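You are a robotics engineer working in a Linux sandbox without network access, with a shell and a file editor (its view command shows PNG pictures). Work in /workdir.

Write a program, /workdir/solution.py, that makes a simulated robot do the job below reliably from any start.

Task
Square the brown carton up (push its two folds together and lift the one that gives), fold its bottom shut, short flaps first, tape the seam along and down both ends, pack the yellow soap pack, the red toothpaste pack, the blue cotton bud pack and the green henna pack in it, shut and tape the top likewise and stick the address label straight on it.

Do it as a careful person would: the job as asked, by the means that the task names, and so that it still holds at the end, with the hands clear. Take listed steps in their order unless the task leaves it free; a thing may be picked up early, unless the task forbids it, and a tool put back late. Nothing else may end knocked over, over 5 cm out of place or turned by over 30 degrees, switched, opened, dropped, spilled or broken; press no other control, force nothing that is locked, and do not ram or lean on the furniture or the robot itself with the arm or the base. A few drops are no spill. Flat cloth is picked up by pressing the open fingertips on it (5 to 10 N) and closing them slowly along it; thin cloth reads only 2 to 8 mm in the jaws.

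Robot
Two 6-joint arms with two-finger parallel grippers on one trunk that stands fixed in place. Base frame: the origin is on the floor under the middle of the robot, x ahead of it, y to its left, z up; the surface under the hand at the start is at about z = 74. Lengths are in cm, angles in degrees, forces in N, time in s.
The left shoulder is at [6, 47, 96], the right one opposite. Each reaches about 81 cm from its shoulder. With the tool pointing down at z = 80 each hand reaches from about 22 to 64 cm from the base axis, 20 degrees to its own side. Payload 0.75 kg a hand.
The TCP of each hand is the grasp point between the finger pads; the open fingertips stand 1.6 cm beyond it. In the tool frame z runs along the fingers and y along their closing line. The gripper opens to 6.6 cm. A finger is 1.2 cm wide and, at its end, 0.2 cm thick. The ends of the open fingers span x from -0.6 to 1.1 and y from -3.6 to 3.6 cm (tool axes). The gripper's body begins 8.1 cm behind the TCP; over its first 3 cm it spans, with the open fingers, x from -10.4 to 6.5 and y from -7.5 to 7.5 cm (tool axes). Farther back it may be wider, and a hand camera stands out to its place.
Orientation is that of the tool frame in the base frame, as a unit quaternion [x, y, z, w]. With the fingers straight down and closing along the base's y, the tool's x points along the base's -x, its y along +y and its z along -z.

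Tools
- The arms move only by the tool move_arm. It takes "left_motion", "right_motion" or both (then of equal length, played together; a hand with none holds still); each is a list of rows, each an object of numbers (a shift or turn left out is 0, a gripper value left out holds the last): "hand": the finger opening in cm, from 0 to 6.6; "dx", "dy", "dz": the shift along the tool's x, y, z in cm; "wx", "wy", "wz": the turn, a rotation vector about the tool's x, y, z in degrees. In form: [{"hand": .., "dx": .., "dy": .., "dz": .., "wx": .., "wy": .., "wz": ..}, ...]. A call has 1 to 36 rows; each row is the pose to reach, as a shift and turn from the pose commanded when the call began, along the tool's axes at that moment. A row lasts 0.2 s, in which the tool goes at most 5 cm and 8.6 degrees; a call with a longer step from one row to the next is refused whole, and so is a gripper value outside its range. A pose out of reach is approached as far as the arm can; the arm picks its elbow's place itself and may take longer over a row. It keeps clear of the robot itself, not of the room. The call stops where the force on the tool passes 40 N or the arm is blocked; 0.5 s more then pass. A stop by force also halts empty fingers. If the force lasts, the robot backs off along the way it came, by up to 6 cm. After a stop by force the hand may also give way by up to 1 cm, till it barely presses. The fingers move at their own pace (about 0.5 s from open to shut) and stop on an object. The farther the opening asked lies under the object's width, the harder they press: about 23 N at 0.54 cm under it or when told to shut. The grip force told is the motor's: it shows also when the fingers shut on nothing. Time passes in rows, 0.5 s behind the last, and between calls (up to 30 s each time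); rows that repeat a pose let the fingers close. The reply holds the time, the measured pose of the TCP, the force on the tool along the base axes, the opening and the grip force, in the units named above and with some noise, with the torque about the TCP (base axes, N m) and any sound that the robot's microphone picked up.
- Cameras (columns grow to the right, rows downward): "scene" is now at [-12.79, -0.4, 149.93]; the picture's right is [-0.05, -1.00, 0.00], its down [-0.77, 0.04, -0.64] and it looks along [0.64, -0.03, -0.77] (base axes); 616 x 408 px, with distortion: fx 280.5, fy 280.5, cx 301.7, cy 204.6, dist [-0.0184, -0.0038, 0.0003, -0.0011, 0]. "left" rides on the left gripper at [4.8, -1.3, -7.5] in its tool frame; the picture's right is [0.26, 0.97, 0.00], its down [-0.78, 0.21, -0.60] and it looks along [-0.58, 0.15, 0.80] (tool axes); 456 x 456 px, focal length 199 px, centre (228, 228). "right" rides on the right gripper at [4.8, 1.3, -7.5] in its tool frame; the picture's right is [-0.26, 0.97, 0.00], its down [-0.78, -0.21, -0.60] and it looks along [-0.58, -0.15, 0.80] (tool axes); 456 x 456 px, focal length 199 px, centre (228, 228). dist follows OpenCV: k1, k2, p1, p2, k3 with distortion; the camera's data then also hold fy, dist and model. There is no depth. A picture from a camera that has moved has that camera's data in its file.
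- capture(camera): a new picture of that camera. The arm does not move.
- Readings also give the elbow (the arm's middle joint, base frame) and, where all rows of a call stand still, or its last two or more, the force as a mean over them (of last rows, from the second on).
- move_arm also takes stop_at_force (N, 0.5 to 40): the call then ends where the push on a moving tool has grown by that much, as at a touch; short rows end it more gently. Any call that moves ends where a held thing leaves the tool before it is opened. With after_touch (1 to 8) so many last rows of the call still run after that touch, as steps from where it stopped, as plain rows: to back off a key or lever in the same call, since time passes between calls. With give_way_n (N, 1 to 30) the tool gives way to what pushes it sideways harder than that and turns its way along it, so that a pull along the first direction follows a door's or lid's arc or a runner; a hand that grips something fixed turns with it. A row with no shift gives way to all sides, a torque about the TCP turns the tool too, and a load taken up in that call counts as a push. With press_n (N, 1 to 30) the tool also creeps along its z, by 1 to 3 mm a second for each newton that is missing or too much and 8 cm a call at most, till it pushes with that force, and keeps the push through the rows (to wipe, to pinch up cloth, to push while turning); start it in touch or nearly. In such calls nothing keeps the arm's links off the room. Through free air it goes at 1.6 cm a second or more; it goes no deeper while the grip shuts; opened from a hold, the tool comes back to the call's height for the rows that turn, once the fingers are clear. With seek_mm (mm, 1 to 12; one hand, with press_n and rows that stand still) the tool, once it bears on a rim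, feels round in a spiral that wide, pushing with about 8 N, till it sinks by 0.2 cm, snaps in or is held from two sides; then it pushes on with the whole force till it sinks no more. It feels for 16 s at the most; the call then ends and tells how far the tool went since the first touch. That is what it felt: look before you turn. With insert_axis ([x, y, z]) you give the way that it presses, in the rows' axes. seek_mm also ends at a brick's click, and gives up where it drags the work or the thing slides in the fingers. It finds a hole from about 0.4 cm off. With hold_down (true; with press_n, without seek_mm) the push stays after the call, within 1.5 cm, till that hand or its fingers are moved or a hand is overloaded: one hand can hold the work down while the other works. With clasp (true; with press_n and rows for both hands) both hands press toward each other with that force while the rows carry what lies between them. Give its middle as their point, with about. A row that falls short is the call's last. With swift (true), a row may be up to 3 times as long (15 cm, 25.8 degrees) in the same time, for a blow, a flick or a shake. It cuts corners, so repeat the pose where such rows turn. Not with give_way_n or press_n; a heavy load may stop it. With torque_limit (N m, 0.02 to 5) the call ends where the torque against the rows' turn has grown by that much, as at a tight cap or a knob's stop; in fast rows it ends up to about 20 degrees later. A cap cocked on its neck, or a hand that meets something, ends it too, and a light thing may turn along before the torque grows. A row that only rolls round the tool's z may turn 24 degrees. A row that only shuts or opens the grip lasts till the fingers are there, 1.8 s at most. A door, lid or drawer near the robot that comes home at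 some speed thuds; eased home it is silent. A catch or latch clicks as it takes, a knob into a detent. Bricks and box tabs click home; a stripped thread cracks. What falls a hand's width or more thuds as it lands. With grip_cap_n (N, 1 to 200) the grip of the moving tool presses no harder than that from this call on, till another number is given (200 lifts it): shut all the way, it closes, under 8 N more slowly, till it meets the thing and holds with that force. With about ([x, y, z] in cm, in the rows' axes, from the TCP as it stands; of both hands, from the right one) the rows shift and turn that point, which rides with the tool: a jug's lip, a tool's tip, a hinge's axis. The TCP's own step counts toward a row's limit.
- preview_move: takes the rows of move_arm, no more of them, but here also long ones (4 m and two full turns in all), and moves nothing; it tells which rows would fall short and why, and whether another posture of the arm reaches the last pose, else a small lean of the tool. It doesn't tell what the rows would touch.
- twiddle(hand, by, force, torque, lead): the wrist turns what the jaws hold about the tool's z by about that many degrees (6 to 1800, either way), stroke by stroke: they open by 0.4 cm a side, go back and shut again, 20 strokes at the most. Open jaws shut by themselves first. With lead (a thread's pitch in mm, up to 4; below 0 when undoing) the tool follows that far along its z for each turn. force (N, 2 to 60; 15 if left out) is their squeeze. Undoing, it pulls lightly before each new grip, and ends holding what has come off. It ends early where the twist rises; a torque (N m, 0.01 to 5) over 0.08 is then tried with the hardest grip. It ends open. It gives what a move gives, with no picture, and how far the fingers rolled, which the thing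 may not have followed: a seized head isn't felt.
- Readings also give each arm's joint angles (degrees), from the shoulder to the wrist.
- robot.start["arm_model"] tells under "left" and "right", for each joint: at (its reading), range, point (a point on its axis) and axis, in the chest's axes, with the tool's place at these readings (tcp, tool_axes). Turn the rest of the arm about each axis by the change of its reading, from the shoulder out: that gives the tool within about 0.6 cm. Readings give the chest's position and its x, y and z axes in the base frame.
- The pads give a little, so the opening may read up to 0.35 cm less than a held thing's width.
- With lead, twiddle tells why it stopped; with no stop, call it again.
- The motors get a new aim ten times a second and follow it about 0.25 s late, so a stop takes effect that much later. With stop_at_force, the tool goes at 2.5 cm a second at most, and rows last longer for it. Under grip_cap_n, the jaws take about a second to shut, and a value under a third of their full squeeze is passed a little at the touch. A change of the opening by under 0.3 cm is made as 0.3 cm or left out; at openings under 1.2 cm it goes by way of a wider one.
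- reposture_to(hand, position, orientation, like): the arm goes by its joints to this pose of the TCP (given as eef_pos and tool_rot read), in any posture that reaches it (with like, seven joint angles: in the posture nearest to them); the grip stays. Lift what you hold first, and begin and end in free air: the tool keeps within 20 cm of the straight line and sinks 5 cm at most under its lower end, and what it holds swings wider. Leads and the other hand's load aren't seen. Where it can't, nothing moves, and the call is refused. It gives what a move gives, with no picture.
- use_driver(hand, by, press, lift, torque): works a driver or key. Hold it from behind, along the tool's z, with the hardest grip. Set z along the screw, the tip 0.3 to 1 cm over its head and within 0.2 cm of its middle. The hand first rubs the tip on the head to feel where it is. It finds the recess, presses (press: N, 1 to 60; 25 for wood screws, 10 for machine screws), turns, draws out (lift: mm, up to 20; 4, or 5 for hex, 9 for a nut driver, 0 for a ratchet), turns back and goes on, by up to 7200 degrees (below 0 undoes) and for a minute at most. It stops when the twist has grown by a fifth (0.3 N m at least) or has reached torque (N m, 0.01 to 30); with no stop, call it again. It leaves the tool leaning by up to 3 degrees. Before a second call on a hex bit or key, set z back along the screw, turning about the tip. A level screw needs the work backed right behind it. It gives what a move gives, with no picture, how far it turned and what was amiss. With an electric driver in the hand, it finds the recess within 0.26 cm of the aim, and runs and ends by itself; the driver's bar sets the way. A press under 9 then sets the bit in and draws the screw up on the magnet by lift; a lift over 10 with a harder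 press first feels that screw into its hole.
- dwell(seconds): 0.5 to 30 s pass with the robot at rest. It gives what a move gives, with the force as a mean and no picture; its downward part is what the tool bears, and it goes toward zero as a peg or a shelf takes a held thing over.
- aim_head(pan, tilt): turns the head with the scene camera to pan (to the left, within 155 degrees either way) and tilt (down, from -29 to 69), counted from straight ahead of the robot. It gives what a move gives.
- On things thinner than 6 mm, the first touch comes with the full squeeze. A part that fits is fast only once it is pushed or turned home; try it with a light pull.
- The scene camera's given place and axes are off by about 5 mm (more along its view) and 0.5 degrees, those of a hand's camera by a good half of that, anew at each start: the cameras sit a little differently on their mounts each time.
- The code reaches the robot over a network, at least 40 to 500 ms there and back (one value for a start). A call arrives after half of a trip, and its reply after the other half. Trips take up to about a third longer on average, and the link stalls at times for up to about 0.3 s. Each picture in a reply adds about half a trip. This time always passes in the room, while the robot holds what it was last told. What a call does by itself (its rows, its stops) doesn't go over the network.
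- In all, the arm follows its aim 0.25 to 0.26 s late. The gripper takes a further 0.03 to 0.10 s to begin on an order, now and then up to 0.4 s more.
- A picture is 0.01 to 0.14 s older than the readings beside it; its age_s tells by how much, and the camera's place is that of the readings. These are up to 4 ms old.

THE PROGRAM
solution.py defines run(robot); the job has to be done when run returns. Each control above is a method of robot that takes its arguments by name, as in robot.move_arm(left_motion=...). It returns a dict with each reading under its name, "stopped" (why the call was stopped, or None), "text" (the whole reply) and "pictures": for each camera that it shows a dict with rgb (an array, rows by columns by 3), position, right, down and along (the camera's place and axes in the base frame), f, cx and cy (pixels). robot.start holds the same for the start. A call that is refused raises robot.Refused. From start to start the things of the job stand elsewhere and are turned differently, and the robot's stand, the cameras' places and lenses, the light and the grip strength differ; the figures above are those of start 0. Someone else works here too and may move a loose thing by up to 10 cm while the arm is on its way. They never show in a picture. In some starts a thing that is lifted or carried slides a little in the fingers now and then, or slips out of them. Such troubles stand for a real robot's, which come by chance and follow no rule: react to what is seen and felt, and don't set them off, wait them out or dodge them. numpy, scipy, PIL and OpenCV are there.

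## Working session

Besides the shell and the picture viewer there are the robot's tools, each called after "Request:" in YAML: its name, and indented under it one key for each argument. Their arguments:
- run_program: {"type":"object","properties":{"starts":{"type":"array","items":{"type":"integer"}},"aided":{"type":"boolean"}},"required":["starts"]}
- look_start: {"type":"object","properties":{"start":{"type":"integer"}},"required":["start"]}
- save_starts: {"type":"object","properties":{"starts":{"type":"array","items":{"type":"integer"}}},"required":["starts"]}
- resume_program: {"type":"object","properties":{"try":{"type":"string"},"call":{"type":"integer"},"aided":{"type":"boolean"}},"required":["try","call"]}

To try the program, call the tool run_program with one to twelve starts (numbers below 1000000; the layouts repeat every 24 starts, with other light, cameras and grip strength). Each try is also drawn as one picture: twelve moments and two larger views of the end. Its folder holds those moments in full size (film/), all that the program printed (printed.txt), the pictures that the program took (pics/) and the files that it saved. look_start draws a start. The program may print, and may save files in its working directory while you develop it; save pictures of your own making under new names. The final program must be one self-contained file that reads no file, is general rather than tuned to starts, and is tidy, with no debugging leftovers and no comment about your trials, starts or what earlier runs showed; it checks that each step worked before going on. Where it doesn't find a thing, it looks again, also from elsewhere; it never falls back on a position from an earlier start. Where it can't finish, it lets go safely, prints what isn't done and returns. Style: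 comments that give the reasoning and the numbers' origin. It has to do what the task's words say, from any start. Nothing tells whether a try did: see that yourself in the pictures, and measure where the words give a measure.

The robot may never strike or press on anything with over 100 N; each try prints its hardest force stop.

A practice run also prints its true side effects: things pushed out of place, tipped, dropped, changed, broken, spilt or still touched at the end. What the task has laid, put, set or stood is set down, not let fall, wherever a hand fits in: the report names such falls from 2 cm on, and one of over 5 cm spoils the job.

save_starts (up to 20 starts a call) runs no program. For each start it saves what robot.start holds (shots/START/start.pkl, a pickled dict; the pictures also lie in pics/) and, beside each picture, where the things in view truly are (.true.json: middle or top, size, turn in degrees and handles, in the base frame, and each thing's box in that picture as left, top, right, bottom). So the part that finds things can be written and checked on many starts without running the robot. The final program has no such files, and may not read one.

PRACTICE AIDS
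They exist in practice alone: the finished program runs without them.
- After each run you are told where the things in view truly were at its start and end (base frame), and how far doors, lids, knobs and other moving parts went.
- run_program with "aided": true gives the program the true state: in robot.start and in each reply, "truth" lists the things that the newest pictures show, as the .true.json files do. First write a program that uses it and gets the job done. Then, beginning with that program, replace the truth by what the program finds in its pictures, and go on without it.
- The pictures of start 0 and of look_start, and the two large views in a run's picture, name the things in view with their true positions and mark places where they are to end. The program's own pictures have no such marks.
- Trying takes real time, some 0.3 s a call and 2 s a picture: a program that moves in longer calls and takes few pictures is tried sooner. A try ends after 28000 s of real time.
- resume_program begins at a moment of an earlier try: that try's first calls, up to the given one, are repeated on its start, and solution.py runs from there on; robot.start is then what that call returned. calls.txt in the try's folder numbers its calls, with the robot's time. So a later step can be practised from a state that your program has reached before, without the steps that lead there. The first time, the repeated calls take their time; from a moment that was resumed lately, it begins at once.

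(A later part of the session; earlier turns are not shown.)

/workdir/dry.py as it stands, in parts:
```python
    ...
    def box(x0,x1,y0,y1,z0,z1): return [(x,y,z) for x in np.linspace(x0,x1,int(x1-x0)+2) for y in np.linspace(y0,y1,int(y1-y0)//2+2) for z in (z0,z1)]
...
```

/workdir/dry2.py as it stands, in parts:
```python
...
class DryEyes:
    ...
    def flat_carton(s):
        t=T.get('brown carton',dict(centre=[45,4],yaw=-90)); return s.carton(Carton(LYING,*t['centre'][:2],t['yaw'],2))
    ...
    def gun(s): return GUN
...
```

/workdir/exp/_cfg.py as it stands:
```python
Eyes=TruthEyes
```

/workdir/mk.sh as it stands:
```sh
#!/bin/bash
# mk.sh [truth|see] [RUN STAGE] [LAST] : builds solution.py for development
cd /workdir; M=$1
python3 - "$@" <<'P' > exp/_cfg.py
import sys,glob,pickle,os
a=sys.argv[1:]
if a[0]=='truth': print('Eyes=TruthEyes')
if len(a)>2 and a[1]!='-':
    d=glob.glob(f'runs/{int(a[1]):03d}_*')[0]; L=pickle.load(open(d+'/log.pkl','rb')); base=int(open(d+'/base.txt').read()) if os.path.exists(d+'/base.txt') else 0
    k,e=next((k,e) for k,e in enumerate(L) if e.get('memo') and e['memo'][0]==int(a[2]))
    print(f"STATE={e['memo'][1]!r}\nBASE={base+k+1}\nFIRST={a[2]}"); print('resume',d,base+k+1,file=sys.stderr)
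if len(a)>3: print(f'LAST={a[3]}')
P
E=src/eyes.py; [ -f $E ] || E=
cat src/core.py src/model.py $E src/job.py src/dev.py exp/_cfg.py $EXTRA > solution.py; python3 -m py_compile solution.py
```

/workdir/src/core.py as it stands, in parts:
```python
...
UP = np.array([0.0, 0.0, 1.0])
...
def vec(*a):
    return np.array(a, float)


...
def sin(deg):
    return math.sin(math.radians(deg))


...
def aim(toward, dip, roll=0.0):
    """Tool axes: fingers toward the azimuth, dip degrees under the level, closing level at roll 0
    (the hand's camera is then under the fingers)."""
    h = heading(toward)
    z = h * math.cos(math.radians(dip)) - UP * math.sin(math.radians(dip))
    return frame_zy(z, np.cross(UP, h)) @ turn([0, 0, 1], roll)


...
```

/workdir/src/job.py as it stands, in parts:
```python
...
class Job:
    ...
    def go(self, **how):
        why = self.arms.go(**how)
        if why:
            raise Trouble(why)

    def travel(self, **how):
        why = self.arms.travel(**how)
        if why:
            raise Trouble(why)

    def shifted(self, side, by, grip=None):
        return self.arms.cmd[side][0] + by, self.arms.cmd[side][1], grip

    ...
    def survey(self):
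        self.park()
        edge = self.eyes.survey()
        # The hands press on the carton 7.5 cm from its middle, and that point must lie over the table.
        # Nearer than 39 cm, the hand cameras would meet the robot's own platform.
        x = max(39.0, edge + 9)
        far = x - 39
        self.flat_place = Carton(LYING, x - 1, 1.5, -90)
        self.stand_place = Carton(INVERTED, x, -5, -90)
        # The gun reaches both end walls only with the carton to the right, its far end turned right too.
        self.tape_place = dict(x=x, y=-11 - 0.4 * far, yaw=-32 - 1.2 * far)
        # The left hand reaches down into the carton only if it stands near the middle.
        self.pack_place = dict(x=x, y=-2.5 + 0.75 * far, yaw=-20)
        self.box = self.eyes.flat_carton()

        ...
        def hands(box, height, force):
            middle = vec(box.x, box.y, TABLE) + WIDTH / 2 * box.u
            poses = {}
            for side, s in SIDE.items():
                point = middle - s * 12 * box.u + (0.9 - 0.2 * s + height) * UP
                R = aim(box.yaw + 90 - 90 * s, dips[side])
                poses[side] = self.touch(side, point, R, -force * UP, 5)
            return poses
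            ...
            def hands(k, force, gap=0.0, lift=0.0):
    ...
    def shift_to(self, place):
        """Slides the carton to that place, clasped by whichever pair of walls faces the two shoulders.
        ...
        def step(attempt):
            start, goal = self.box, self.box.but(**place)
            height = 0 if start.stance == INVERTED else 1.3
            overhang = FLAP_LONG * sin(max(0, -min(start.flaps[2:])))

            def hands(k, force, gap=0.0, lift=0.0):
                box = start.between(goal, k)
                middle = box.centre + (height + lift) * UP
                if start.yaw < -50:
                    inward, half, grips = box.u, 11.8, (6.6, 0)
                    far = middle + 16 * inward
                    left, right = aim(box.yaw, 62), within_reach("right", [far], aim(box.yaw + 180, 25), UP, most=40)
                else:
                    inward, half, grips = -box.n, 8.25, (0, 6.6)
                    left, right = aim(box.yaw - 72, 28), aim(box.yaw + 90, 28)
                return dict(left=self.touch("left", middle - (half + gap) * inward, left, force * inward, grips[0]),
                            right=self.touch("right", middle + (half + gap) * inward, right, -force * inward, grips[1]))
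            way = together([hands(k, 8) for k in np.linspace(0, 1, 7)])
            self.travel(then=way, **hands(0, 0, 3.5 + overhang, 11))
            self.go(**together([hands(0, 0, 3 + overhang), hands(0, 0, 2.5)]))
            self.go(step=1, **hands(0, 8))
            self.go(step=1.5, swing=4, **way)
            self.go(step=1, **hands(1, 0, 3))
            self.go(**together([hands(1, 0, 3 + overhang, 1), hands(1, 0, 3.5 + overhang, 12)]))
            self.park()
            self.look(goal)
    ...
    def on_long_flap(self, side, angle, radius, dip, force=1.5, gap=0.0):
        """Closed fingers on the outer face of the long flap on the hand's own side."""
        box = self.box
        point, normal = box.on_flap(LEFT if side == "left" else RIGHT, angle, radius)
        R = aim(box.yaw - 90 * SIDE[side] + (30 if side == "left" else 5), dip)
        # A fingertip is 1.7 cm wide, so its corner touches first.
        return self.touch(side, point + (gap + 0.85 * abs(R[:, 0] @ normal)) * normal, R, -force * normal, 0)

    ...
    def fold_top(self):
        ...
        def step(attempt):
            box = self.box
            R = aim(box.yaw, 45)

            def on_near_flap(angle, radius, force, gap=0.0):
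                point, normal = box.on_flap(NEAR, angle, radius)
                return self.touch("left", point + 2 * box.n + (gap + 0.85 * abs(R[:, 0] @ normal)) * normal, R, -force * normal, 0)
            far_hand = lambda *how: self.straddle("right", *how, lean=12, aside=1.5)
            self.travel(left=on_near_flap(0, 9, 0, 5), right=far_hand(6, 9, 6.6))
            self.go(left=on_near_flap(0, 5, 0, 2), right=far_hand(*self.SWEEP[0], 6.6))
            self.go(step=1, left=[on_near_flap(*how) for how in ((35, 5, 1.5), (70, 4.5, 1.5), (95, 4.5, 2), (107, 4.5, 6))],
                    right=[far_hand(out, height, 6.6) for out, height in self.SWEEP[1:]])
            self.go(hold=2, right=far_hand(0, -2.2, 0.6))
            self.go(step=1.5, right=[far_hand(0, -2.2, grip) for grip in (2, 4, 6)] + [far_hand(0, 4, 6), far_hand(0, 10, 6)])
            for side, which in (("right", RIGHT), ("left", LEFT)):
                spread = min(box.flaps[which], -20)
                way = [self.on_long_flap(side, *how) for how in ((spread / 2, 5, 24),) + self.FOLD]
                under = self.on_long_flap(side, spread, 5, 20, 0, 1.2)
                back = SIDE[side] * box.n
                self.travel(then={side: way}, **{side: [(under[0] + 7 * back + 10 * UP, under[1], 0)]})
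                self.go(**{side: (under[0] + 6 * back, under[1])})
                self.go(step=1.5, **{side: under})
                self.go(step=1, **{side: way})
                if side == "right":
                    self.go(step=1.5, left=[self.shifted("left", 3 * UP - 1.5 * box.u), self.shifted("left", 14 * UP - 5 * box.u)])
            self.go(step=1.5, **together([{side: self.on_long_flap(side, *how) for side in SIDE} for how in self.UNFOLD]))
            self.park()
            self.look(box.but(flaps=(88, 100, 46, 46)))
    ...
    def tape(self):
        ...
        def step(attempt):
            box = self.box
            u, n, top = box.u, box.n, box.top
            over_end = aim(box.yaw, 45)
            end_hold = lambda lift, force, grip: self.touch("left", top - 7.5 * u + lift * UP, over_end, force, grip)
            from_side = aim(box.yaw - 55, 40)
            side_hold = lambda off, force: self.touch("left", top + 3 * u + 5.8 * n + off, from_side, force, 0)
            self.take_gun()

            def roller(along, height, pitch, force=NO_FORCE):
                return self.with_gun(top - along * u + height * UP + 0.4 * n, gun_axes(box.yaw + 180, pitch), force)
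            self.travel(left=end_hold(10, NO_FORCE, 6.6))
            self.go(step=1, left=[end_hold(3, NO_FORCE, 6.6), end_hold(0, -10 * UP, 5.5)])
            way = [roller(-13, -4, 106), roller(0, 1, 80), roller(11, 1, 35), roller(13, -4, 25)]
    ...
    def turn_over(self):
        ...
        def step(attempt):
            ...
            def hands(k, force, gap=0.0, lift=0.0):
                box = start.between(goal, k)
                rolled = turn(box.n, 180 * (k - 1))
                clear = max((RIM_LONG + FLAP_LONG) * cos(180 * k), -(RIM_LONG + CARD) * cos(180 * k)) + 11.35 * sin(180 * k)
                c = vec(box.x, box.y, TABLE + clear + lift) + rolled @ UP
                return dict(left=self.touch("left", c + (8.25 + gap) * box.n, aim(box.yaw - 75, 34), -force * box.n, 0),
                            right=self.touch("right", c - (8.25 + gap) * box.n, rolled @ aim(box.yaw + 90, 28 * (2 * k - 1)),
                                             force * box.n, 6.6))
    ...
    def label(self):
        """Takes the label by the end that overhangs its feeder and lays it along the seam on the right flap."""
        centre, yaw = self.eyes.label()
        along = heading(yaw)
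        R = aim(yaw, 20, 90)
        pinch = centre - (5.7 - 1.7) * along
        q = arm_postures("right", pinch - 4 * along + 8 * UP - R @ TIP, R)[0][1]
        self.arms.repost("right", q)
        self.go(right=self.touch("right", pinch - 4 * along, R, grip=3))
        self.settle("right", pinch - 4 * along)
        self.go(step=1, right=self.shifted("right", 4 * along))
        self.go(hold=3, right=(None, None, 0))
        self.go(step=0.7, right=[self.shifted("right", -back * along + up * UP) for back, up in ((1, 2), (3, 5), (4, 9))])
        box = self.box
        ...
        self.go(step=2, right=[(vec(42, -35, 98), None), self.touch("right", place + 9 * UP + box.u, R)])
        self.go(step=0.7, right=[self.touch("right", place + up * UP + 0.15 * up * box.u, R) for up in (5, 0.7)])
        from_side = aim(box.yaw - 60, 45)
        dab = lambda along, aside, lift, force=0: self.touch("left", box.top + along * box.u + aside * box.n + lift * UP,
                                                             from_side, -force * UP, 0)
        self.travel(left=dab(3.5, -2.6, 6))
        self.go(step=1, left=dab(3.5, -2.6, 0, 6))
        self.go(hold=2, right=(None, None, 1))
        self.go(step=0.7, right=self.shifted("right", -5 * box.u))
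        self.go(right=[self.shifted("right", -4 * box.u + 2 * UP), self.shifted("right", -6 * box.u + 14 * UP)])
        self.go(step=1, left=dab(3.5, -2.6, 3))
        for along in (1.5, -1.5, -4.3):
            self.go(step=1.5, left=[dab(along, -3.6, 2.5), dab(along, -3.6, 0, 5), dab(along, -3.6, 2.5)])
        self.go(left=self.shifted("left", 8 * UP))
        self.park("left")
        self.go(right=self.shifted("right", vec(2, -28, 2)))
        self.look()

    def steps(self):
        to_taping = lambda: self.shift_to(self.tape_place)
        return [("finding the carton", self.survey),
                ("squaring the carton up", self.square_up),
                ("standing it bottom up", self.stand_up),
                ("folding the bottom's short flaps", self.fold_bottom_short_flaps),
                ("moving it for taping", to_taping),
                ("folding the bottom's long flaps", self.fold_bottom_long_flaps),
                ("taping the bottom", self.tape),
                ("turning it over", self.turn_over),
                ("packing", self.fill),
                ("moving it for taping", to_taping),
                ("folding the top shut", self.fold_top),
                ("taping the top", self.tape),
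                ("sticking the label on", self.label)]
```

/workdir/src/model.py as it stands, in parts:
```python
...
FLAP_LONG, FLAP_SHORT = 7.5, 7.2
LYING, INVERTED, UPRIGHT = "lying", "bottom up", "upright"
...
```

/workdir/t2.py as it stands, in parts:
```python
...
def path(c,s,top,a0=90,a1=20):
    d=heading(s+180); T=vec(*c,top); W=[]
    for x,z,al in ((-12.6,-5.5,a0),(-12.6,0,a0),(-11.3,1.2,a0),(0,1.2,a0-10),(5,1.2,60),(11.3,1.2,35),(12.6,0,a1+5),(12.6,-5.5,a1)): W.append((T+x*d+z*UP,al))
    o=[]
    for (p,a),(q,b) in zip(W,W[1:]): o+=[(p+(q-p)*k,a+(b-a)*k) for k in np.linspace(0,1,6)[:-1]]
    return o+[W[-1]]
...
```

```bash
cd /workdir; python3 - <<'E'
s=open('src/job.py').read()
s=s.replace("x = max(39.0, edge + 9)","x = max(39.0, edge + 8)")
s=s.replace("y=-11 - 0.4 * far, yaw=-32 - 1.2 * far","y=-11 - 0.2 * far, yaw=-32 - 0.8 * far")
s=s.replace("aim(box.yaw - 72, 28), aim(box.yaw + 90, 28)","aim(box.yaw - 60, 28), aim(box.yaw + 90, 28)")
s=s.replace("aim(box.yaw - 75, 34)","aim(box.yaw - 64, 32)")
s=s.replace('(30 if side == "left" else 5)','(38 if side == "left" else 5)')
s=s.replace("from_side = aim(box.yaw - 55, 40)","from_side = aim(box.yaw - 46, 40)")
s=s.replace("self.travel(then=way, **hands(0, 0, 3.5 + overhang, 11))","self.travel(then=way, **hands(0, 0, 3.5 + overhang, 11 + 4 * (start.stance == INVERTED)))")
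s=s.replace('''        self.box = self.eyes.flat_carton()''','''        # The right wrist bends far enough to lay the label only if the seam points straight ahead.
        self.label_place = dict(x=x + 2, y=-8, yaw=0)
        self.box = self.eyes.flat_carton()''')
s=s.replace('''                ("sticking the label on", self.label)]''','''                ("moving it for the label", lambda: self.shift_to(self.label_place)),
                ("sticking the label on", self.label)]''')
open('src/job.py','w').write(s)
E
./mk.sh truth; python3 dry2.py 2 | grep -v 'repost\|lift_fold\|put_gun\|^#[0-35]'; echo; python3 dry2.py 16| grep -v 'repost\|lift_fold\|put_gun\|^#'; python3 dry2.py 0 | tail -12
```

```text
#4 moving it for taping @60 t=143
   step:324T l CARTON=0.7
#6 taping the bottom @74 t=182
   take_gun:395 r jmp21
   step:446 HANDS 3.7
   step:449 HANDS 3.6
#7 turning it over @110 t=289
   step:481 r m4(j6)
   step:482 r m4(j6)
#8 packing @127 t=337
   pack:538 l sp1.9
   pack:543 l sp1.6
   pack:543 l sp1.8
#9 moving it for taping @191 t=484
   take_gun:395 r jmp21
   step:446 HANDS 3.9
   step:449 HANDS 3.7
   step:322 r roll=-0.6
   step:323 r roll=-0.6
   label:581 r platform=0.6
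   label:582 r platform=-1.4
   label:585 HANDS 2.6
   label:586 HANDS 2.0
time 788.2000000000005

   step:292 l sp1.7
   step:324T l CARTON=0.7
   step:444 r sp1.5
   step:445 r sp1.3
   step:446 HANDS 3.6
   step:447 HANDS 4.0
   step:449 HANDS 3.6
   step:481 r m6(j6)
   step:482 r m6(j6)
   step:375 r m-3(j6)
   step:376 r m-1(j6)
   step:377 r m5(j6)
   step:446 HANDS 3.9
   step:449 HANDS 3.7
   label:582 r platform=-0.3
   label:585 HANDS 2.6
   label:586 HANDS 2.0
time 776.6000000000006
      repost right dq=[ -4. -11.   0.  33.  38. -16.] step:324T
#13 sticking the label on @284 t=732
      repost right dq=[   1.    6.   60.   10. -111.   85.] label:564
   label:565 r m-0(j5) jmp21
   label:567 r m5(j5)
   label:569 r m1(j3)
   label:573 r m4(j3)
   label:581 r platform=0.6
   label:582 r platform=-1.4
   label:585 HANDS 2.6
   label:586 HANDS 2.0
time 786.4000000000002
```

```bash
cd /workdir; python3 - <<'E'
s=open('src/job.py').read()
s=s.replace('''            height = 0 if start.stance == INVERTED else 1.3
            overhang = FLAP_LONG * sin(max(0, -min(start.flaps[2:])))
''','''            overhang = FLAP_LONG * sin(max(0, -min(start.flaps[2:])))
            # Low, to pass under flaps that are spread; else steep, so that the hand camera clears the gun.
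            height, dip = (1.3, 28) if overhang > 2 else (0 if start.stance == INVERTED else 2.3, 40)
''')
s=s.replace("aim(box.yaw - 60, 28), aim(box.yaw + 90, 28)","aim(box.yaw - 60, min(dip, 33)), aim(box.yaw + 90, dip)")
s=s.replace("self.travel(then={side: way}, **{side: [(under","self.travel(then={side: [under] + way}, **{side: [(under")
s=s.replace("self.label_place = dict(x=x + 2, y=-8, yaw=0)","self.label_place = dict(x=42.5, y=-8, yaw=0)")
s=s.replace("R = aim(yaw, 20, 90)\n","R = aim(yaw, 20 + 2 * np.clip(46.5 - centre[0], 0, 6), 90)\n")
s=s.replace('''        self.go(step=0.7, right=self.shifted("right", -5 * box.u))
        self.go(right=[self.shifted("right", -4 * box.u + 2 * UP), self.shifted("right", -6 * box.u + 14 * UP)])
''','''        self.go(step=0.7, right=[self.shifted("right", -4.5 * box.u), self.shifted("right", -7 * box.u + 5 * UP)])
        self.go(right=[self.shifted("right", 10 * UP), self.shifted("right", 10 * UP + vec(12, -28, 0))])
''')
s=s.replace('''        self.go(right=self.shifted("right", vec(2, -28, 2)))
''','')
open('src/job.py','w').write(s)
E
./mk.sh truth; python3 dry2.py 16| grep -v 'repost\|lift_fold\|put_gun\|^#\|HANDS 3'; python3 dry2.py 0 | tail -9
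```

```text
   step:292 l sp1.7
   step:325T l CARTON=0.7
   step:445 r sp1.5
   step:446 r sp1.3
   step:448 HANDS 4.0
   step:482 r m6(j6)
   step:483 r m6(j6)
   step:320 r jmp21
time 768.6000000000007
   step:320 r jmp22
      repost right dq=[ -4. -10.   2.  36.  35. -21.] step:325T
#13 sticking the label on @280 t=726
      repost right dq=[ -0.  -9.  55.  14. -81.  79.] label:565
   label:566 r m4(j3)
   label:568 r m6(j3)
   label:570 r m6(j3)
   label:574 r jmp20
time 780.4000000000003
```

Request:
run_program:
  starts: [2]
  aided: true

```text
start 2: the program ran to its end; ended at 300 s after 146 calls; force stops 0; side effects: pk gun is still touched; picture: runs/049_start2/film.png
truly, at the start (base frame, cm): brown carton middle [42.7, 1.5, 74.2], turned -90.0 degrees; yellow soap pack middle [35.3, 21.8, 76.4], turned 0.0 degrees; brown carton inside top [38.5, 1.5, 81.8], turned -90.0 degrees; red toothpaste pack middle [37.6, 30.8, 76.4], turned 0.0 degrees; blue cotton bud pack middle [52.8, 30.8, 76.6], turned 0.0 degrees; green henna pack middle [50.3, 21.8, 76.5], turned 0.0 degrees; address label middle [47.3, -48.0, 82.3], turned -90.0 degrees; beige parts board middle [43.8, 25.8, 74.4], turned -90.0 degrees; brown carton back bottom flap middle [34.1, -13.5, 75.1], turned to 0.0 degrees (shut 90.0, open 0.0); brown carton back wall middle [42.7, -13.5, 75.1], turned to 178.0 degrees (shut 90.0, open 0.0); brown carton front bottom flap middle [34.1, 1.5, 74.2], turned to 0.0 degrees (shut 90.0, open 0.0); brown carton left bottom flap middle [34.5, 5.0, 74.8], turned to 0.0 degrees (shut 90.0, open 0.0); brown carton left wall middle [42.7, 5.0, 74.8], turned to 2.0 degrees (shut 90.0, open 0.0); brown carton back top flap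 middle [51.4, -13.5, 75.1], turned to 0.0 degrees (shut 90.0, open 0.0); brown carton front top flap middle [51.4, 1.5, 74.2], turned to 0.0 degrees (shut 90.0, open 0.0); brown carton left top flap middle [51.0, 5.0, 74.8], turned to 0.0 degrees (shut 90.0, open 0.0)
truly, at the end (base frame, cm): brown carton middle [34.3, -38.1, 84.4], turned 10.0 degrees; yellow soap pack middle [35.4, 22.0, 76.4], turned 0.0 degrees; red toothpaste pack middle [37.6, 30.8, 76.4], turned 0.0 degrees; blue cotton bud pack middle [52.8, 30.8, 76.6], turned 0.0 degrees; green henna pack middle [50.3, 21.8, 76.5], turned 0.0 degrees; red tape gun middle [39.8, -47.0, 97.3], turned 145.0 degrees; brown carton left bottom flap middle [37.8, -42.0, 94.3], turned to 93.3 degrees (shut 90.0, open 0.0); brown carton left wall middle [35.4, -38.2, 97.7], turned to 87.4 degrees (shut 90.0, open 0.0); brown carton back bottom flap middle [49.0, -44.7, 91.6], turned to -0.1 degrees (shut 90.0, open 0.0); brown carton back wall middle [47.7, -36.2, 91.8], turned to 92.6 degrees (shut 90.0, open 0.0); brown carton left top flap middle [34.1, -30.0, 97.8], turned to 0.1 degrees (shut 90.0, open 0.0); brown carton front bottom flap middle [36.7, -46.3, 85.0], turned to 19.1 degrees (shut 90.0, open 0.0); brown carton back top flap middle [46.4, -27.6, 91.9], turned to -0.3 degrees (shut 90.0, open 0.0); brown carton right bottom flap middle [45.7, -41.5, 81.7], turned to 79.4 degrees (shut 90.0, open 0.0); brown carton front top flap middle [33.1, -29.6, 84.6], turned to 1.4 degrees (shut 90.0, open 0.0); brown carton right wall middle [46.7, -36.1, 78.5], turned to 87.4 degrees (shut 90.0, open 0.0)
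truly, parts that move: brown carton back bottom flap turns from 90 (shut) to 0 (open) degrees: 0 at the start, -0.1 to 1.5 on the way, -0.1 at the end; brown carton back wall turns from 90 (shut) to 0 (open) degrees: 178 at the start, 45 to 178 on the way, 92.6 at the end; brown carton front bottom flap turns from 90 (shut) to 0 (open) degrees: 0 at the start, 0 to 90.3 on the way, 19.1 at the end; brown carton left bottom flap turns from 90 (shut) to 0 (open) degrees: 0 at the start, -0.1 to 172 on the way, 93.3 at the end; brown carton left wall turns from 90 (shut) to 0 (open) degrees: 2 at the start, 2 to 135 on the way, 87.4 at the end; brown carton back top flap turns from 90 (shut) to 0 (open) degrees: 0 at the start, -1.7 to 1.7 on the way, -0.3 at the end; brown carton front top flap turns from 90 (shut) to 0 (open) degrees: 0 at the start, -1.8 to 11.1 on the way, 1.4 at the end; brown carton left top flap turns from 90 (shut) to 0 (open) degrees: 0 at the start, 0 to 0.1 on the way, 0.1 at the end
#0 finding the carton @0 t=0
   lyi 42.8,1.5 y-90 c2 f0/0/0/0 
#1 squaring the carton up @5 t=6
   lyi 36.9,1.6 y-89 c2 f0/0/0/0 
   lyi 36.9,-4.5 y-87 c26 f0/0/0/0 
   lyi 37.0,-9.5 y-88 c69 f0/0/0/0 
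   lyi 36.4,-9.8 y-89 c83 f0/0/0/0 
   lyi 35.8,-10.1 y-90 c88 f0/0/0/0 
#2 standing it bottom up @74 t=135
   bot 39.1,-5.2 y-97 c95 f-0/0/0/0 
#3 folding the bottom's s @90 t=172
   bot 39.3,-4.8 y-99 c90 f104/98/0/0 
#4 moving it for taping @97 t=190
   bot 39.4,-10.0 y-31 c87 f104/86/0/1 
#5 folding the bottom's l @106 t=214
   bot 37.7,-13.2 y-29 c87 f104/88/46/46 
#6 taping the bottom @113 t=230
   gun [12.8  3.3 14.2] 40
taping: stopped in row 9 (right hand): the arm was blocked; the commanded pose is now the measured one
   lyi 34.5,-38.1 y11 c87 f0/0/0/0 t59
taping: the right hand can't reach [ 45. -48. 109.]
   lyi 34.5,-38.1 y10 c87 f0/0/0/0 t59
FAILED taping did not work
```

```bash
cd /workdir; cat > lg.py <<'E'
#!/usr/bin/env python3
"""lg.py RUN from to : list calls"""
import sys,pickle,glob,os,numpy as np
from scipy.spatial.transform import Rotation as Rot
np.set_printoptions(precision=1,suppress=True,linewidth=220)
def load(r):
    d=glob.glob(f'/workdir/runs/{int(r):03d}_*')[0]; L=pickle.load(open(d+'/log.pkl','rb')); base=int(open(d+'/base.txt').read()) if os.path.exists(d+'/base.txt') else 0
    src=open(d+'/solution.py').read().split('\n'); off=next(i for i,l in enumerate(src) if '- the job' in l)-2
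    return d,L,base,off
def ang(r): return ' '.join(f"{''.join(w[0] for w in t['name'].split()[2:])}{t['now']:.0f}" for t in sorted(r.get('truth',[]),key=lambda t:t['name']) if 'now' in t and (abs(t['now'])>3) and t['name'].split()[2:] not in (['back','wall'],['right','wall']))
if __name__=='__main__':
    d,L,base,off=load(sys.argv[1]); a,b=int(sys.argv[2]),int(sys.argv[3]); sides=sys.argv[4] if len(sys.argv)>4 else ''
    for k,e in enumerate(L):
        n=base+k+1
        if not a<=n<=b: continue
        nm,l=next(((n_,l) for n_,l in e['stack'] if n_ not in('g','play','go','travel','repost','park','settle','T','picture','shot')),('?',0))
        o=f"{n} {nm[:8]}:{l-off} "+(e['args']['camera'] if e['call']=='capture' else '' if e['call']=='move_arm' else e['call'][:6])
        if e.get('stopped'): o+=' STOP '+e['stopped'][15:60]
        if e.get('heard'): o+=' '+str(e['heard'])[:12]
        nxt=L[k+1]['cmd0'] if k+1<len(L) else None
        for s in('left','right'):
            if s+'_eef_pos' in e and (s+'_motion' in e['args'] or s[0] in sides):
                p=np.array(e[s+'_eef_pos']); R=Rot.from_quat(e[s+'_tool_rot']).as_matrix(); o+=f" {s[0]}{p+R@[.25,0,1.6]}"+(f"e{p-nxt[s][0]}" if nxt else '')+f"o{e[s+'_opening']:.1f}"
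        T={t['name']:t for t in e.get('truth',[])}; c=T.get('brown carton')
        if c: o+=f" C{c['centre']}y{c['yaw']:.0f}t{c.get('tilt')}"
        if 'a' in sides: o+=' '+ang(e)
        for key in sys.argv[5:]:
            for nme,t in T.items():
                if key in nme: o+=f" {key}{t['centre']}y{t.get('yaw')}t{t.get('tilt')}"
        print(o)
E
python3 lg.py 49 37 72 a | cut -c1-170 | grep -v 'repost'; python3 lg.py 49 114 140 | cut -c1-200
```

```text
37 overbend:239  r[ 36.9 -16.1  87.9]e[-0.1  0.2  0.7]o4.1 C[36.9, -9.4, 74.2]y-88t0 lw103
38 overbend:239  r[ 36.9 -13.1  86.7]e[-0.3  0.1  0.7]o4.1 C[36.9, -9.4, 74.2]y-88t0 lw117
39 overbend:239  STOP 3 (right hand): the held thing left the tool; r[ 36.7 -11.5  85.5]e[0. 0. 0.]o4.0 C[36.8, -9.7, 74.2]y-88t0 lw127
40 overbend:239  r[ 37.1 -13.2  86.8]e[ 0.2  0.1 -0.5]o4.0 C[36.9, -9.5, 74.2]y-88t0 lw117
41 overbend:239  r[ 37.5 -18.6  88.3]e[ 0.2  0.1 -0.3]o4.0 C[36.9, -9.5, 74.2]y-88t0 lw93
42 overbend:242  r[ 37.5 -26.6  94.1]e[-0.1  0.1 -0.5]o4.0 C[36.9, -9.5, 74.2]y-88t0 lw69
43 overbend:243  l[ 40.5  45.6 101.6]e[ 0.1 -0.4 -0.9]o0.0 r[ 40.4 -46.1 102.1]e[-0.  -0.1 -0.3]o4.0 C[36.9, -9.5, 74.2]y-88t0 
44 carton:648 scene C[36.9, -9.5, 74.2]y-88t0 
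45 overbend:219  l[36.4  4.4 85.8]e[-0.2  0.2 -0.5]o0.0 r[ 37.7 -31.   95.3]e[ 0.1 -0.2  0.1]o6.0 C[36.9, -9.5, 74.2]y-88t0 lw69
46 overbend:220  l[37.   2.6 74.5]e[ 0.4  0.5 -0.4]o0.0 r[ 37.8 -24.8  87.3]e[ 0.3 -0.   0.6]o6.0 C[36.9, -9.5, 74.2]y-88t0 lw69
47 overbend:239  l[37.   2.5 74.5]e[ 1.3  1.3 -1. ]o0.0 r[ 37.  -22.3  87.8]e[-0.1 -0.3 -0.4]o4.0 C[36.7, -8.8, 74.2]y-89t0 lw73
48 overbend:239  l[36.4  1.7 74.9]e[ 0.7  0.5 -0.6]o0.0 r[ 37.1 -22.2  87.9]e[ 0.3 -0.4  0.1]o4.1 C[36.4, -9.7, 74.4]y-87t1 lw78
49 overbend:239  l[36.5  1.3 75.2]e[ 0.7  0.1 -0.3]o0.0 r[ 36.7 -19.2  88.4]e[ 0.  -0.2  0.4]o4.1 C[36.3, -10.1, 74.6]y-87t2 lw94
50 overbend:239  l[37.   1.8 75.1]e[ 1.3  0.6 -0.4]o0.0 r[ 36.9 -18.4  88.3]e[ 0.2 -0.5  0.6]o4.1 C[36.6, -9.9, 74.5]y-89t2 lw97
51 overbend:228  l[35.5 12.9 90.5]e[ 0.2 -0.3 -0.9]o0.0 C[36.6, -9.9, 74.2]y-89t0 lw96
52 overbend:239  r[ 36.8 -16.3  87.8]e[-0.  -0.   0.6]o4.1 C[36.6, -9.9, 74.2]y-89t0 lw104
53 overbend:239  r[ 36.7 -13.3  86.5]e[-0.2  0.   0.5]o4.0 C[36.6, -9.9, 74.2]y-89t0 lw119
54 overbend:239  r[37.5 -8.8 84.2]e[1.  0.  1.7]o4.0 C[37.3, -8.3, 74.2]y-89t0 lw135
55 overbend:239  r[ 36.9 -13.4  86.8]e[ 0.2 -0.  -0.5]o4.0 C[36.4, -9.8, 74.2]y-89t0 lw118
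56 overbend:239  r[ 37.1 -18.7  88.3]e[ 0.1  0.  -0.3]o4.0 C[36.4, -9.8, 74.2]y-89t0 lw95
57 overbend:242  r[ 37.2 -26.6  94.3]e[-0.   0.1 -0.3]o4.0 C[36.4, -9.8, 74.2]y-89t0 lw83
58 overbend:243  l[ 40.7  45.5 101.7]e[ 0.3 -0.5 -0.7]o0.0 r[ 40.5 -46.  102. ]e[ 0.1  0.  -0.4]o4.0 C[36.4, -9.8, 74.2]y-89t0 
59 carton:648 scene C[36.4, -9.8, 74.2]y-89t0 
60 overbend:219  l[35.9  4.3 85.8]e[-0.2  0.4 -0.6]o0.0 r[ 36.8 -27.6  96.4]e[-0.  -0.   0.2]o6.0 C[36.4, -9.8, 74.2]y-89t0 lw83
61 overbend:220  l[36.7  2.3 74.5]e[ 0.6  0.5 -0.4]o0.0 r[ 36.9 -21.6  88.1]e[ 0.3 -0.1  0.5]o6.0 C[36.4, -9.8, 74.2]y-89t0 lw83
62 overbend:239  l[35.6  1.5 74.5]e[ 0.4  0.7 -0.9]o0.0 r[ 36.2 -19.6  88.7]e[-0.1 -0.2  0.1]o4.0 C[36.0, -9.8, 74.2]y-89t0 lw90
63 overbend:239  l[35.9  0.8 75.3]e[ 0.7 -0.  -0.2]o0.0 r[ 36.1 -19.5  88.5]e[ 0.1 -0.2  0.5]o4.0 C[36.0, -10.6, 74.6]y-90t2 lw95
64 overbend:239  l[36.4  1.3 75.1]e[ 1.2  0.5 -0.3]o0.0 r[ 36.3 -18.9  88.3]e[ 0.3 -0.6  0.6]o4.1 C[36.3, -10.5, 74.5]y-91t2 lw97
65 overbend:228  l[35.2 12.6 90.6]e[ 0.3 -0.2 -0.8]o0.0 C[36.1, -10.5, 74.2]y-91t0 lw97
66 overbend:239  r[ 36.  -16.7  87.8]e[-0.1 -0.1  0.6]o4.0 C[36.1, -10.5, 74.2]y-91t0 lw105
67 overbend:239  r[ 36.1 -13.6  86.4]e[-0.2  0.   0.4]o4.0 C[36.1, -10.5, 74.2]y-91t0 lw120
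68 overbend:239  r[36.9 -9.2 84.3]e[ 1.  -0.1  1.7]o4.0 C[36.7, -8.7, 74.2]y-91t0 lw135
69 overbend:239  r[ 36.3 -13.6  86.9]e[ 0.2  0.1 -0.4]o4.0 C[35.8, -10.1, 74.2]y-90t0 lw118
70 overbend:239  r[ 36.5 -18.9  88.4]e[ 0.2  0.1 -0.3]o4.0 C[35.8, -10.1, 74.2]y-90t0 lw94
71 overbend:242  r[ 36.3 -26.9  94.1]e[-0.1  0.2 -0.6]o4.0 C[35.8, -10.1, 74.2]y-90t0 lw88
72 overbend:243  l[ 40.6  45.7 101.8]e[ 0.2 -0.3 -0.6]o0.0 r[ 40.  -45.9 101.6]e[-0.4  0.1 -0.8]o4.0 C[35.8, -10.1, 74.2]y-90t0 
114 gun:649 scene C[33.7, -19.8, 86.4]y-29t90
115 take_gun:395  r[ 40.8 -35.9  89. ]e[0.3 0.1 0.6]o6.0 C[33.7, -19.8, 86.4]y-29t90
116 take_gun:396  r[ 40.7 -35.6  81. ]e[0.2 0.4 0.6]o6.0 C[33.7, -19.8, 86.4]y-29t90
117 gun_clos:651 right C[33.7, -19.8, 86.4]y-29t90
118 take_gun:400  r[ 40.4 -35.8  76.2]e[-0.2  0.2  0.3]o6.0 C[33.7, -19.8, 86.4]y-29t90
119 take_gun:401  r[ 40.6 -36.   76.2]e[-0.1  0.2  0.1]o6.0 C[33.7, -19.8, 86.4]y-29t90
120 take_gun:401  r[ 40.6 -36.   76.2]e[-0.1  0.1 -0.1]o6.0 C[33.7, -19.8, 86.4]y-29t90
121 take_gun:401  r[ 40.5 -36.2  76.1]e[-0.2 -0.  -0.3]o6.0 C[33.7, -19.8, 86.4]y-29t90
122 take_gun:402  r[ 40.5 -35.9  76.2]e[-0.2  0.2 -0.3]o2.2 C[33.7, -19.8, 86.4]y-29t90
123 take_gun:404  r[ 39.9 -36.3  90.3]e[-0.6 -0.3 -1.1]o2.2 C[33.7, -19.8, 86.4]y-29t90
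124 held_gun:653 right C[33.7, -19.8, 86.4]y-29t90
125 held_gun:653 scene C[33.7, -19.8, 86.4]y-29t90
126 step:437  l[ 30.5  -9.4 100.3]e[-0.6  0.2 -1.1]o6.6 C[33.7, -19.8, 86.4]y-29t90
127 step:438  l[30.7 -9.1 88.9]e[-0.1 -0.1 -0.3]o5.5 C[34.0, -15.1, 86.4]y-38t90
128 step:440  r[ 52.6 -19.3 114.9]e[-0.1 -0.1 -0.5]o2.2 C[34.0, -15.1, 86.4]y-38t90
129 step:443  r[ 57.4 -22.1 103.6]e[-0.1 -0.2 -0.3]o2.2 C[34.0, -15.0, 86.4]y-38t90
130 step:444  l[31.3 -8.5 88.5]e[-1.6 -0.5 -0.5]o5.5 r[ 55.4 -19.6 101.8]e[ 1.4 -1.9 -1.9]o2.2 C[34.3, -14.3, 86.4]y-38t90
131 step:445  r[ 54.7 -19.2 107.3]e[ 0.9 -1.  -2.4]o2.3 C[34.8, -14.1, 86.4]y-37t90
132 step:446  l[31.1 -8.6 88.3]e[ 0.3  0.4 -0.9]o5.5 r[ 51.9 -18.7 109.4]e[ 0.5 -0.1 -1.6]o2.2 C[34.5, -13.9, 86.4]y-37t90
133 step:447  r[ 37.  -10.6 109.7]e[ 0.7 -0.4 -0.3]o2.2 C[31.4, -15.1, 86.4]y-50t90
134 step:448  l[31.5  1.9 91.1]e[-2.3 -1.1 -2.1]o1.5 C[35.1, -2.5, 87.7]y-61t65
135 step:449  l[40.7 -7.7 91.7]e[-4.1 -1.7 -2.7]o0.7 C[40.5, -13.4, 88.0]y-96t76
136 step:450  l[ 41.  -10.   89.5]e[-1.5 -1.1  1.2]o0.6 C[41.1, -15.9, 86.1]y-92t77
137 step:451  STOP 9 (right hand): the arm was blocked; the comm r[ 37.5 -12.6 109.4]e[0. 0. 0.]o2.3 C[41.1, -16.0, 86.1]y-90t77
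138 withdraw:104  l[ 40.7 -10.3  89.5]e[-0.1 -0.1  0. ]o3.0 C[40.1, -16.1, 85.7]y-93t71
139 withdraw:106  l[ 38.7  -4.5 100.1]e[-1.5 -1.2  0.4]o3.0 C[39.8, -16.1, 85.6]y-92t70
140 withdraw:107  l[ 42.   44.9 103. ]e[ 1.4 -1.   0.5]o3.0 C[39.8, -16.1, 85.6]y-92t70
```

View /workdir/runs/049_start2/film.png

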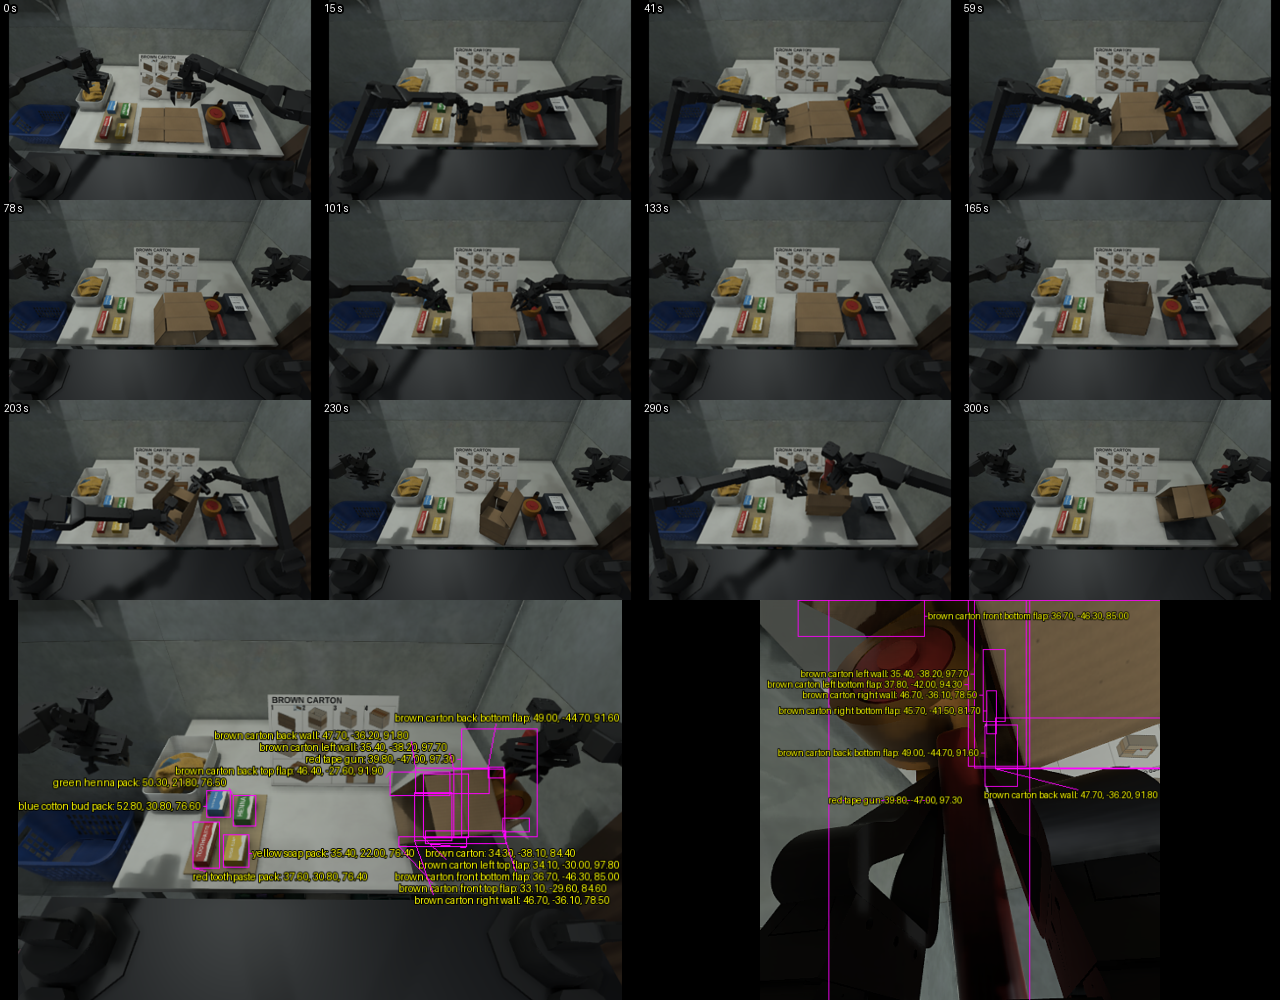

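```bash
cd /workdir; python3 lg.py 49 75 112 a | cut -c1-190 | grep -v 'repost'; python3 lg.py 49 126 127 a
```

```text
75 step:263  l[ 53.2  38.9 100.1]e[-0.1 -0.1 -0.3]o6.6 C[35.8, -10.1, 74.2]y-90t0 
77 step:263  l[36.   4.7 92.4]e[ 0.1  0.2 -0.4]o6.6 C[35.8, -10.1, 74.2]y-90t0 lw88
78 step:263  r[ 36.  -25.2  93.3]e[ 0.3 -0.1  0.4]o0.0 C[35.8, -10.1, 74.2]y-90t0 lw88
79 step:264  l[35.6  4.  83.3]e[-0.3  0.3 -0.6]o6.6 r[ 36.  -24.2  84.5]e[0.3 0.1 0.6]o0.0 C[35.8, -10.1, 74.2]y-90t0 lw88
80 step:265  l[34.6  1.2 83.4]e[ 0.8  1.3 -0.7]o6.6 r[ 35.5 -21.8  84.4]e[ 0.8 -1.1  0.3]o0.0 C[36.3, -10.3, 74.2]y-90t0 lw88
81 step:266  l[40.5  6.6 89.9]e[ 1.5  1.8 -0.7]o6.6 r[ 40.4 -16.5  90.6]e[ 1.  -1.8  0. ]o0.0 C[32.2, -7.0, 86.6]y-97t73 ftf8 lw103
82 step:267  l[40.8  6.7 86.2]e[ 1.9  1.9 -0.4]o6.6 r[ 41.  -16.4  87. ]e[ 1.5 -1.7  0.5]o0.0 C[32.0, -5.0, 86.7]y-97t90 lw96
83 step:268  l[40.9  9.8 85.1]e[-0.1 -0.  -1.2]o6.6 r[ 41.2 -19.5  86.5]e[0.2 0.3 0.1]o0.0 C[31.4, -4.9, 86.4]y-97t90 lw95
84 step:269  l[41.2 14.7 94.9]e[ 0.2 -0.1 -1.3]o6.6 r[ 40.9 -24.7  95.6]e[-0.   0.1 -0.7]o0.0 C[31.4, -4.9, 86.4]y-97t90 lw95
85 step:270  l[ 56.9  28.8 102.9]e[-0.  -0.3 -1.7]o6.6 C[31.4, -4.9, 86.4]y-97t90 
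87 step:270  l[ 40.5  46.  101.9]e[ 0.1 -0.  -0.5]o6.6 C[31.4, -4.9, 86.4]y-97t90 
88 step:270  r[ 40.3 -45.8 102.1]e[-0.1  0.2 -0.3]o0.0 C[31.4, -4.9, 86.4]y-97t90 
89 carton:648 scene C[31.4, -4.9, 86.4]y-97t90 
90 run:703 dwell C[31.4, -4.9, 86.4]y-97t90 
91 step:289  l[41.9 12.9 99. ]e[-0.3  0.1 -0.7]o6.6 r[ 37.7 -23.5  99.8]e[-0.1 -0.1  0.1]o6.6 C[31.4, -4.9, 86.4]y-97t90 lw95
92 step:290  l[41.5  5.8 88.6]e[0.1 0.  0.1]o6.6 r[ 38.8 -16.   89.6]e[0.2 0.4 1.1]o6.6 C[31.7, -4.0, 86.4]y-98t90 lbf130 lw90 rbf106
93 step:291  l[40.9  5.7 88.2]e[-0.4 -0.1 -0.4]o0.7 r[ 38.9 -16.3  89.4]e[0.2 0.2 0.9]o0.7 C[31.7, -3.7, 86.4]y-98t90 lbf172 lw87 rbf161
94 step:292  l[41.6  8.7 97.4]e[-0.1 -0.1 -2.4]o6.0 r[ 38.1 -19.4  98.8]e[-0.1  0.1 -1. ]o6.0 C[31.6, -3.4, 86.4]y-98t90 lbf98 lw87 rbf98
95 step:293  l[ 40.4  46.  101.8]e[-0.   0.  -0.6]o6.0 r[ 40.5 -45.9 102.3]e[ 0.1  0.1 -0.1]o6.0 C[31.6, -3.4, 86.4]y-98t90 rbf98
96 carton:648 scene C[31.6, -3.4, 86.4]y-98t90 rbf98
97 run:703 dwell C[31.6, -3.4, 86.4]y-98t90 rbf98
98 step:319  l[ 41.8  10.4 100.2]e[ 0.1  0.1 -1.1]o6.6 r[ 37.  -20.1 101.8]e[ 0.1 -0.2  0.5]o0.0 C[31.6, -3.4, 86.4]y-98t90 lbf98 lw87 rbf98
99 step:320  l[41.5  9.8 85.9]e[-0.   0.5 -0.4]o6.6 r[ 37.  -19.   86.7]e[-0.1 -0.   0.4]o0.0 C[31.6, -3.4, 86.4]y-98t90 lbf98 lw87 rbf98
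100 step:321  l[40.   6.6 85.5]e[ 1.5  2.4 -1.2]o6.5 r[ 37.  -16.1  86.8]e[ 0.6 -1.1  0.2]o0.0 C[32.1, -3.7, 86.4]y-99t90 lbf98 lw87 rbf98
101 step:322  l[29.4 -3.7 85.3]e[-2.4  0.1 -1.5]o6.6 r[ 48.7 -16.6  86.4]e[ 2.3 -2.6  0.2]o0.0 C[35.2, -16.3, 86.4]y-33t90 lbf93 lw87 rbf86
102 step:323  l[26.5 -2.7 84.4]e[ 0.1  0.5 -1.9]o6.6 r[ 51.4 -18.7  86.5]e[-0.1  0.1  0.1]o0.0 C[35.1, -16.4, 86.4]y-31t90 lbf93 lw87 rbf86
103 step:324  l[26.1 -2.4 95.8]e[ 0.   0.4 -2.4]o6.6 r[ 52.  -19.1  96.9]e[ 0.1  0.  -1.5]o0.0 C[35.1, -16.4, 86.4]y-31t90 lbf93 lw87 rbf86
104 step:325  l[ 40.4  45.9 101.9]e[ 0.  -0.1 -0.5]o6.6 r[ 40.4 -45.7 102.2]e[-0.   0.2 -0.2]o0.0 C[35.1, -16.4, 86.4]y-31t90 rbf86
105 carton:648 scene C[35.1, -16.4, 86.4]y-31t90 rbf86
106 run:703 dwell C[35.1, -16.4, 86.4]y-31t90 rbf86
107 step:345  l[46.9  3.2 99. ]e[-0.3  0.2 -1.1]o0.0 r[ 31.6 -23.1 100.3]e[ 0.2 -0.   0.2]o0.0 C[35.1, -16.4, 86.4]y-31t90 lbf93 lw87 rbf86
108 step:346  l[44.4 -1.3 95.6]e[-0.2  0.  -0.5]o0.0 r[ 33.8 -19.1  96.2]e[-0.2 -0.3  0.1]o0.0 C[35.1, -16.4, 86.4]y-31t90 lbf93 lw87 rbf86
109 step:347  l[42.4 -5.7 89.3]e[ 1.   0.8 -0.6]o0.0 r[ 37.7 -13.1  91.6]e[ 0.2 -0.   1.1]o0.0 C[33.8, -19.4, 86.3]y-30t90 fbf90 ftf11 lbf93 lw87 rbf90
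110 step:348  l[44.6 -0.9 98.9]e[-0.1  0.1 -2.9]o0.0 r[ 34.  -19.1 101.8]e[ 0.1  0.1 -0. ]o0.0 C[33.7, -19.8, 86.4]y-29t90 fbf46 lbf93 lw87 rbf88
111 step:349  l[ 40.6  45.9 101.7]e[ 0.2 -0.1 -0.7]o0.0 r[ 40.3 -46.1 102. ]e[-0.2 -0.1 -0.4]o0.0 C[33.7, -19.8, 86.4]y-29t90 fbf46 rbf88
112 carton:648 scene C[33.7, -19.8, 86.4]y-29t90 fbf46 rbf88
126 step:437  l[ 30.5  -9.4 100.3]e[-0.6  0.2 -1.1]o6.6 C[33.7, -19.8, 86.4]y-29t90 fbf46 lbf93 lw87 rbf88
127 step:438  l[30.7 -9.1 88.9]e[-0.1 -0.1 -0.3]o5.5 C[34.0, -15.1, 86.4]y-38t90 fbf36 lbf119 lw88 rbf86
```

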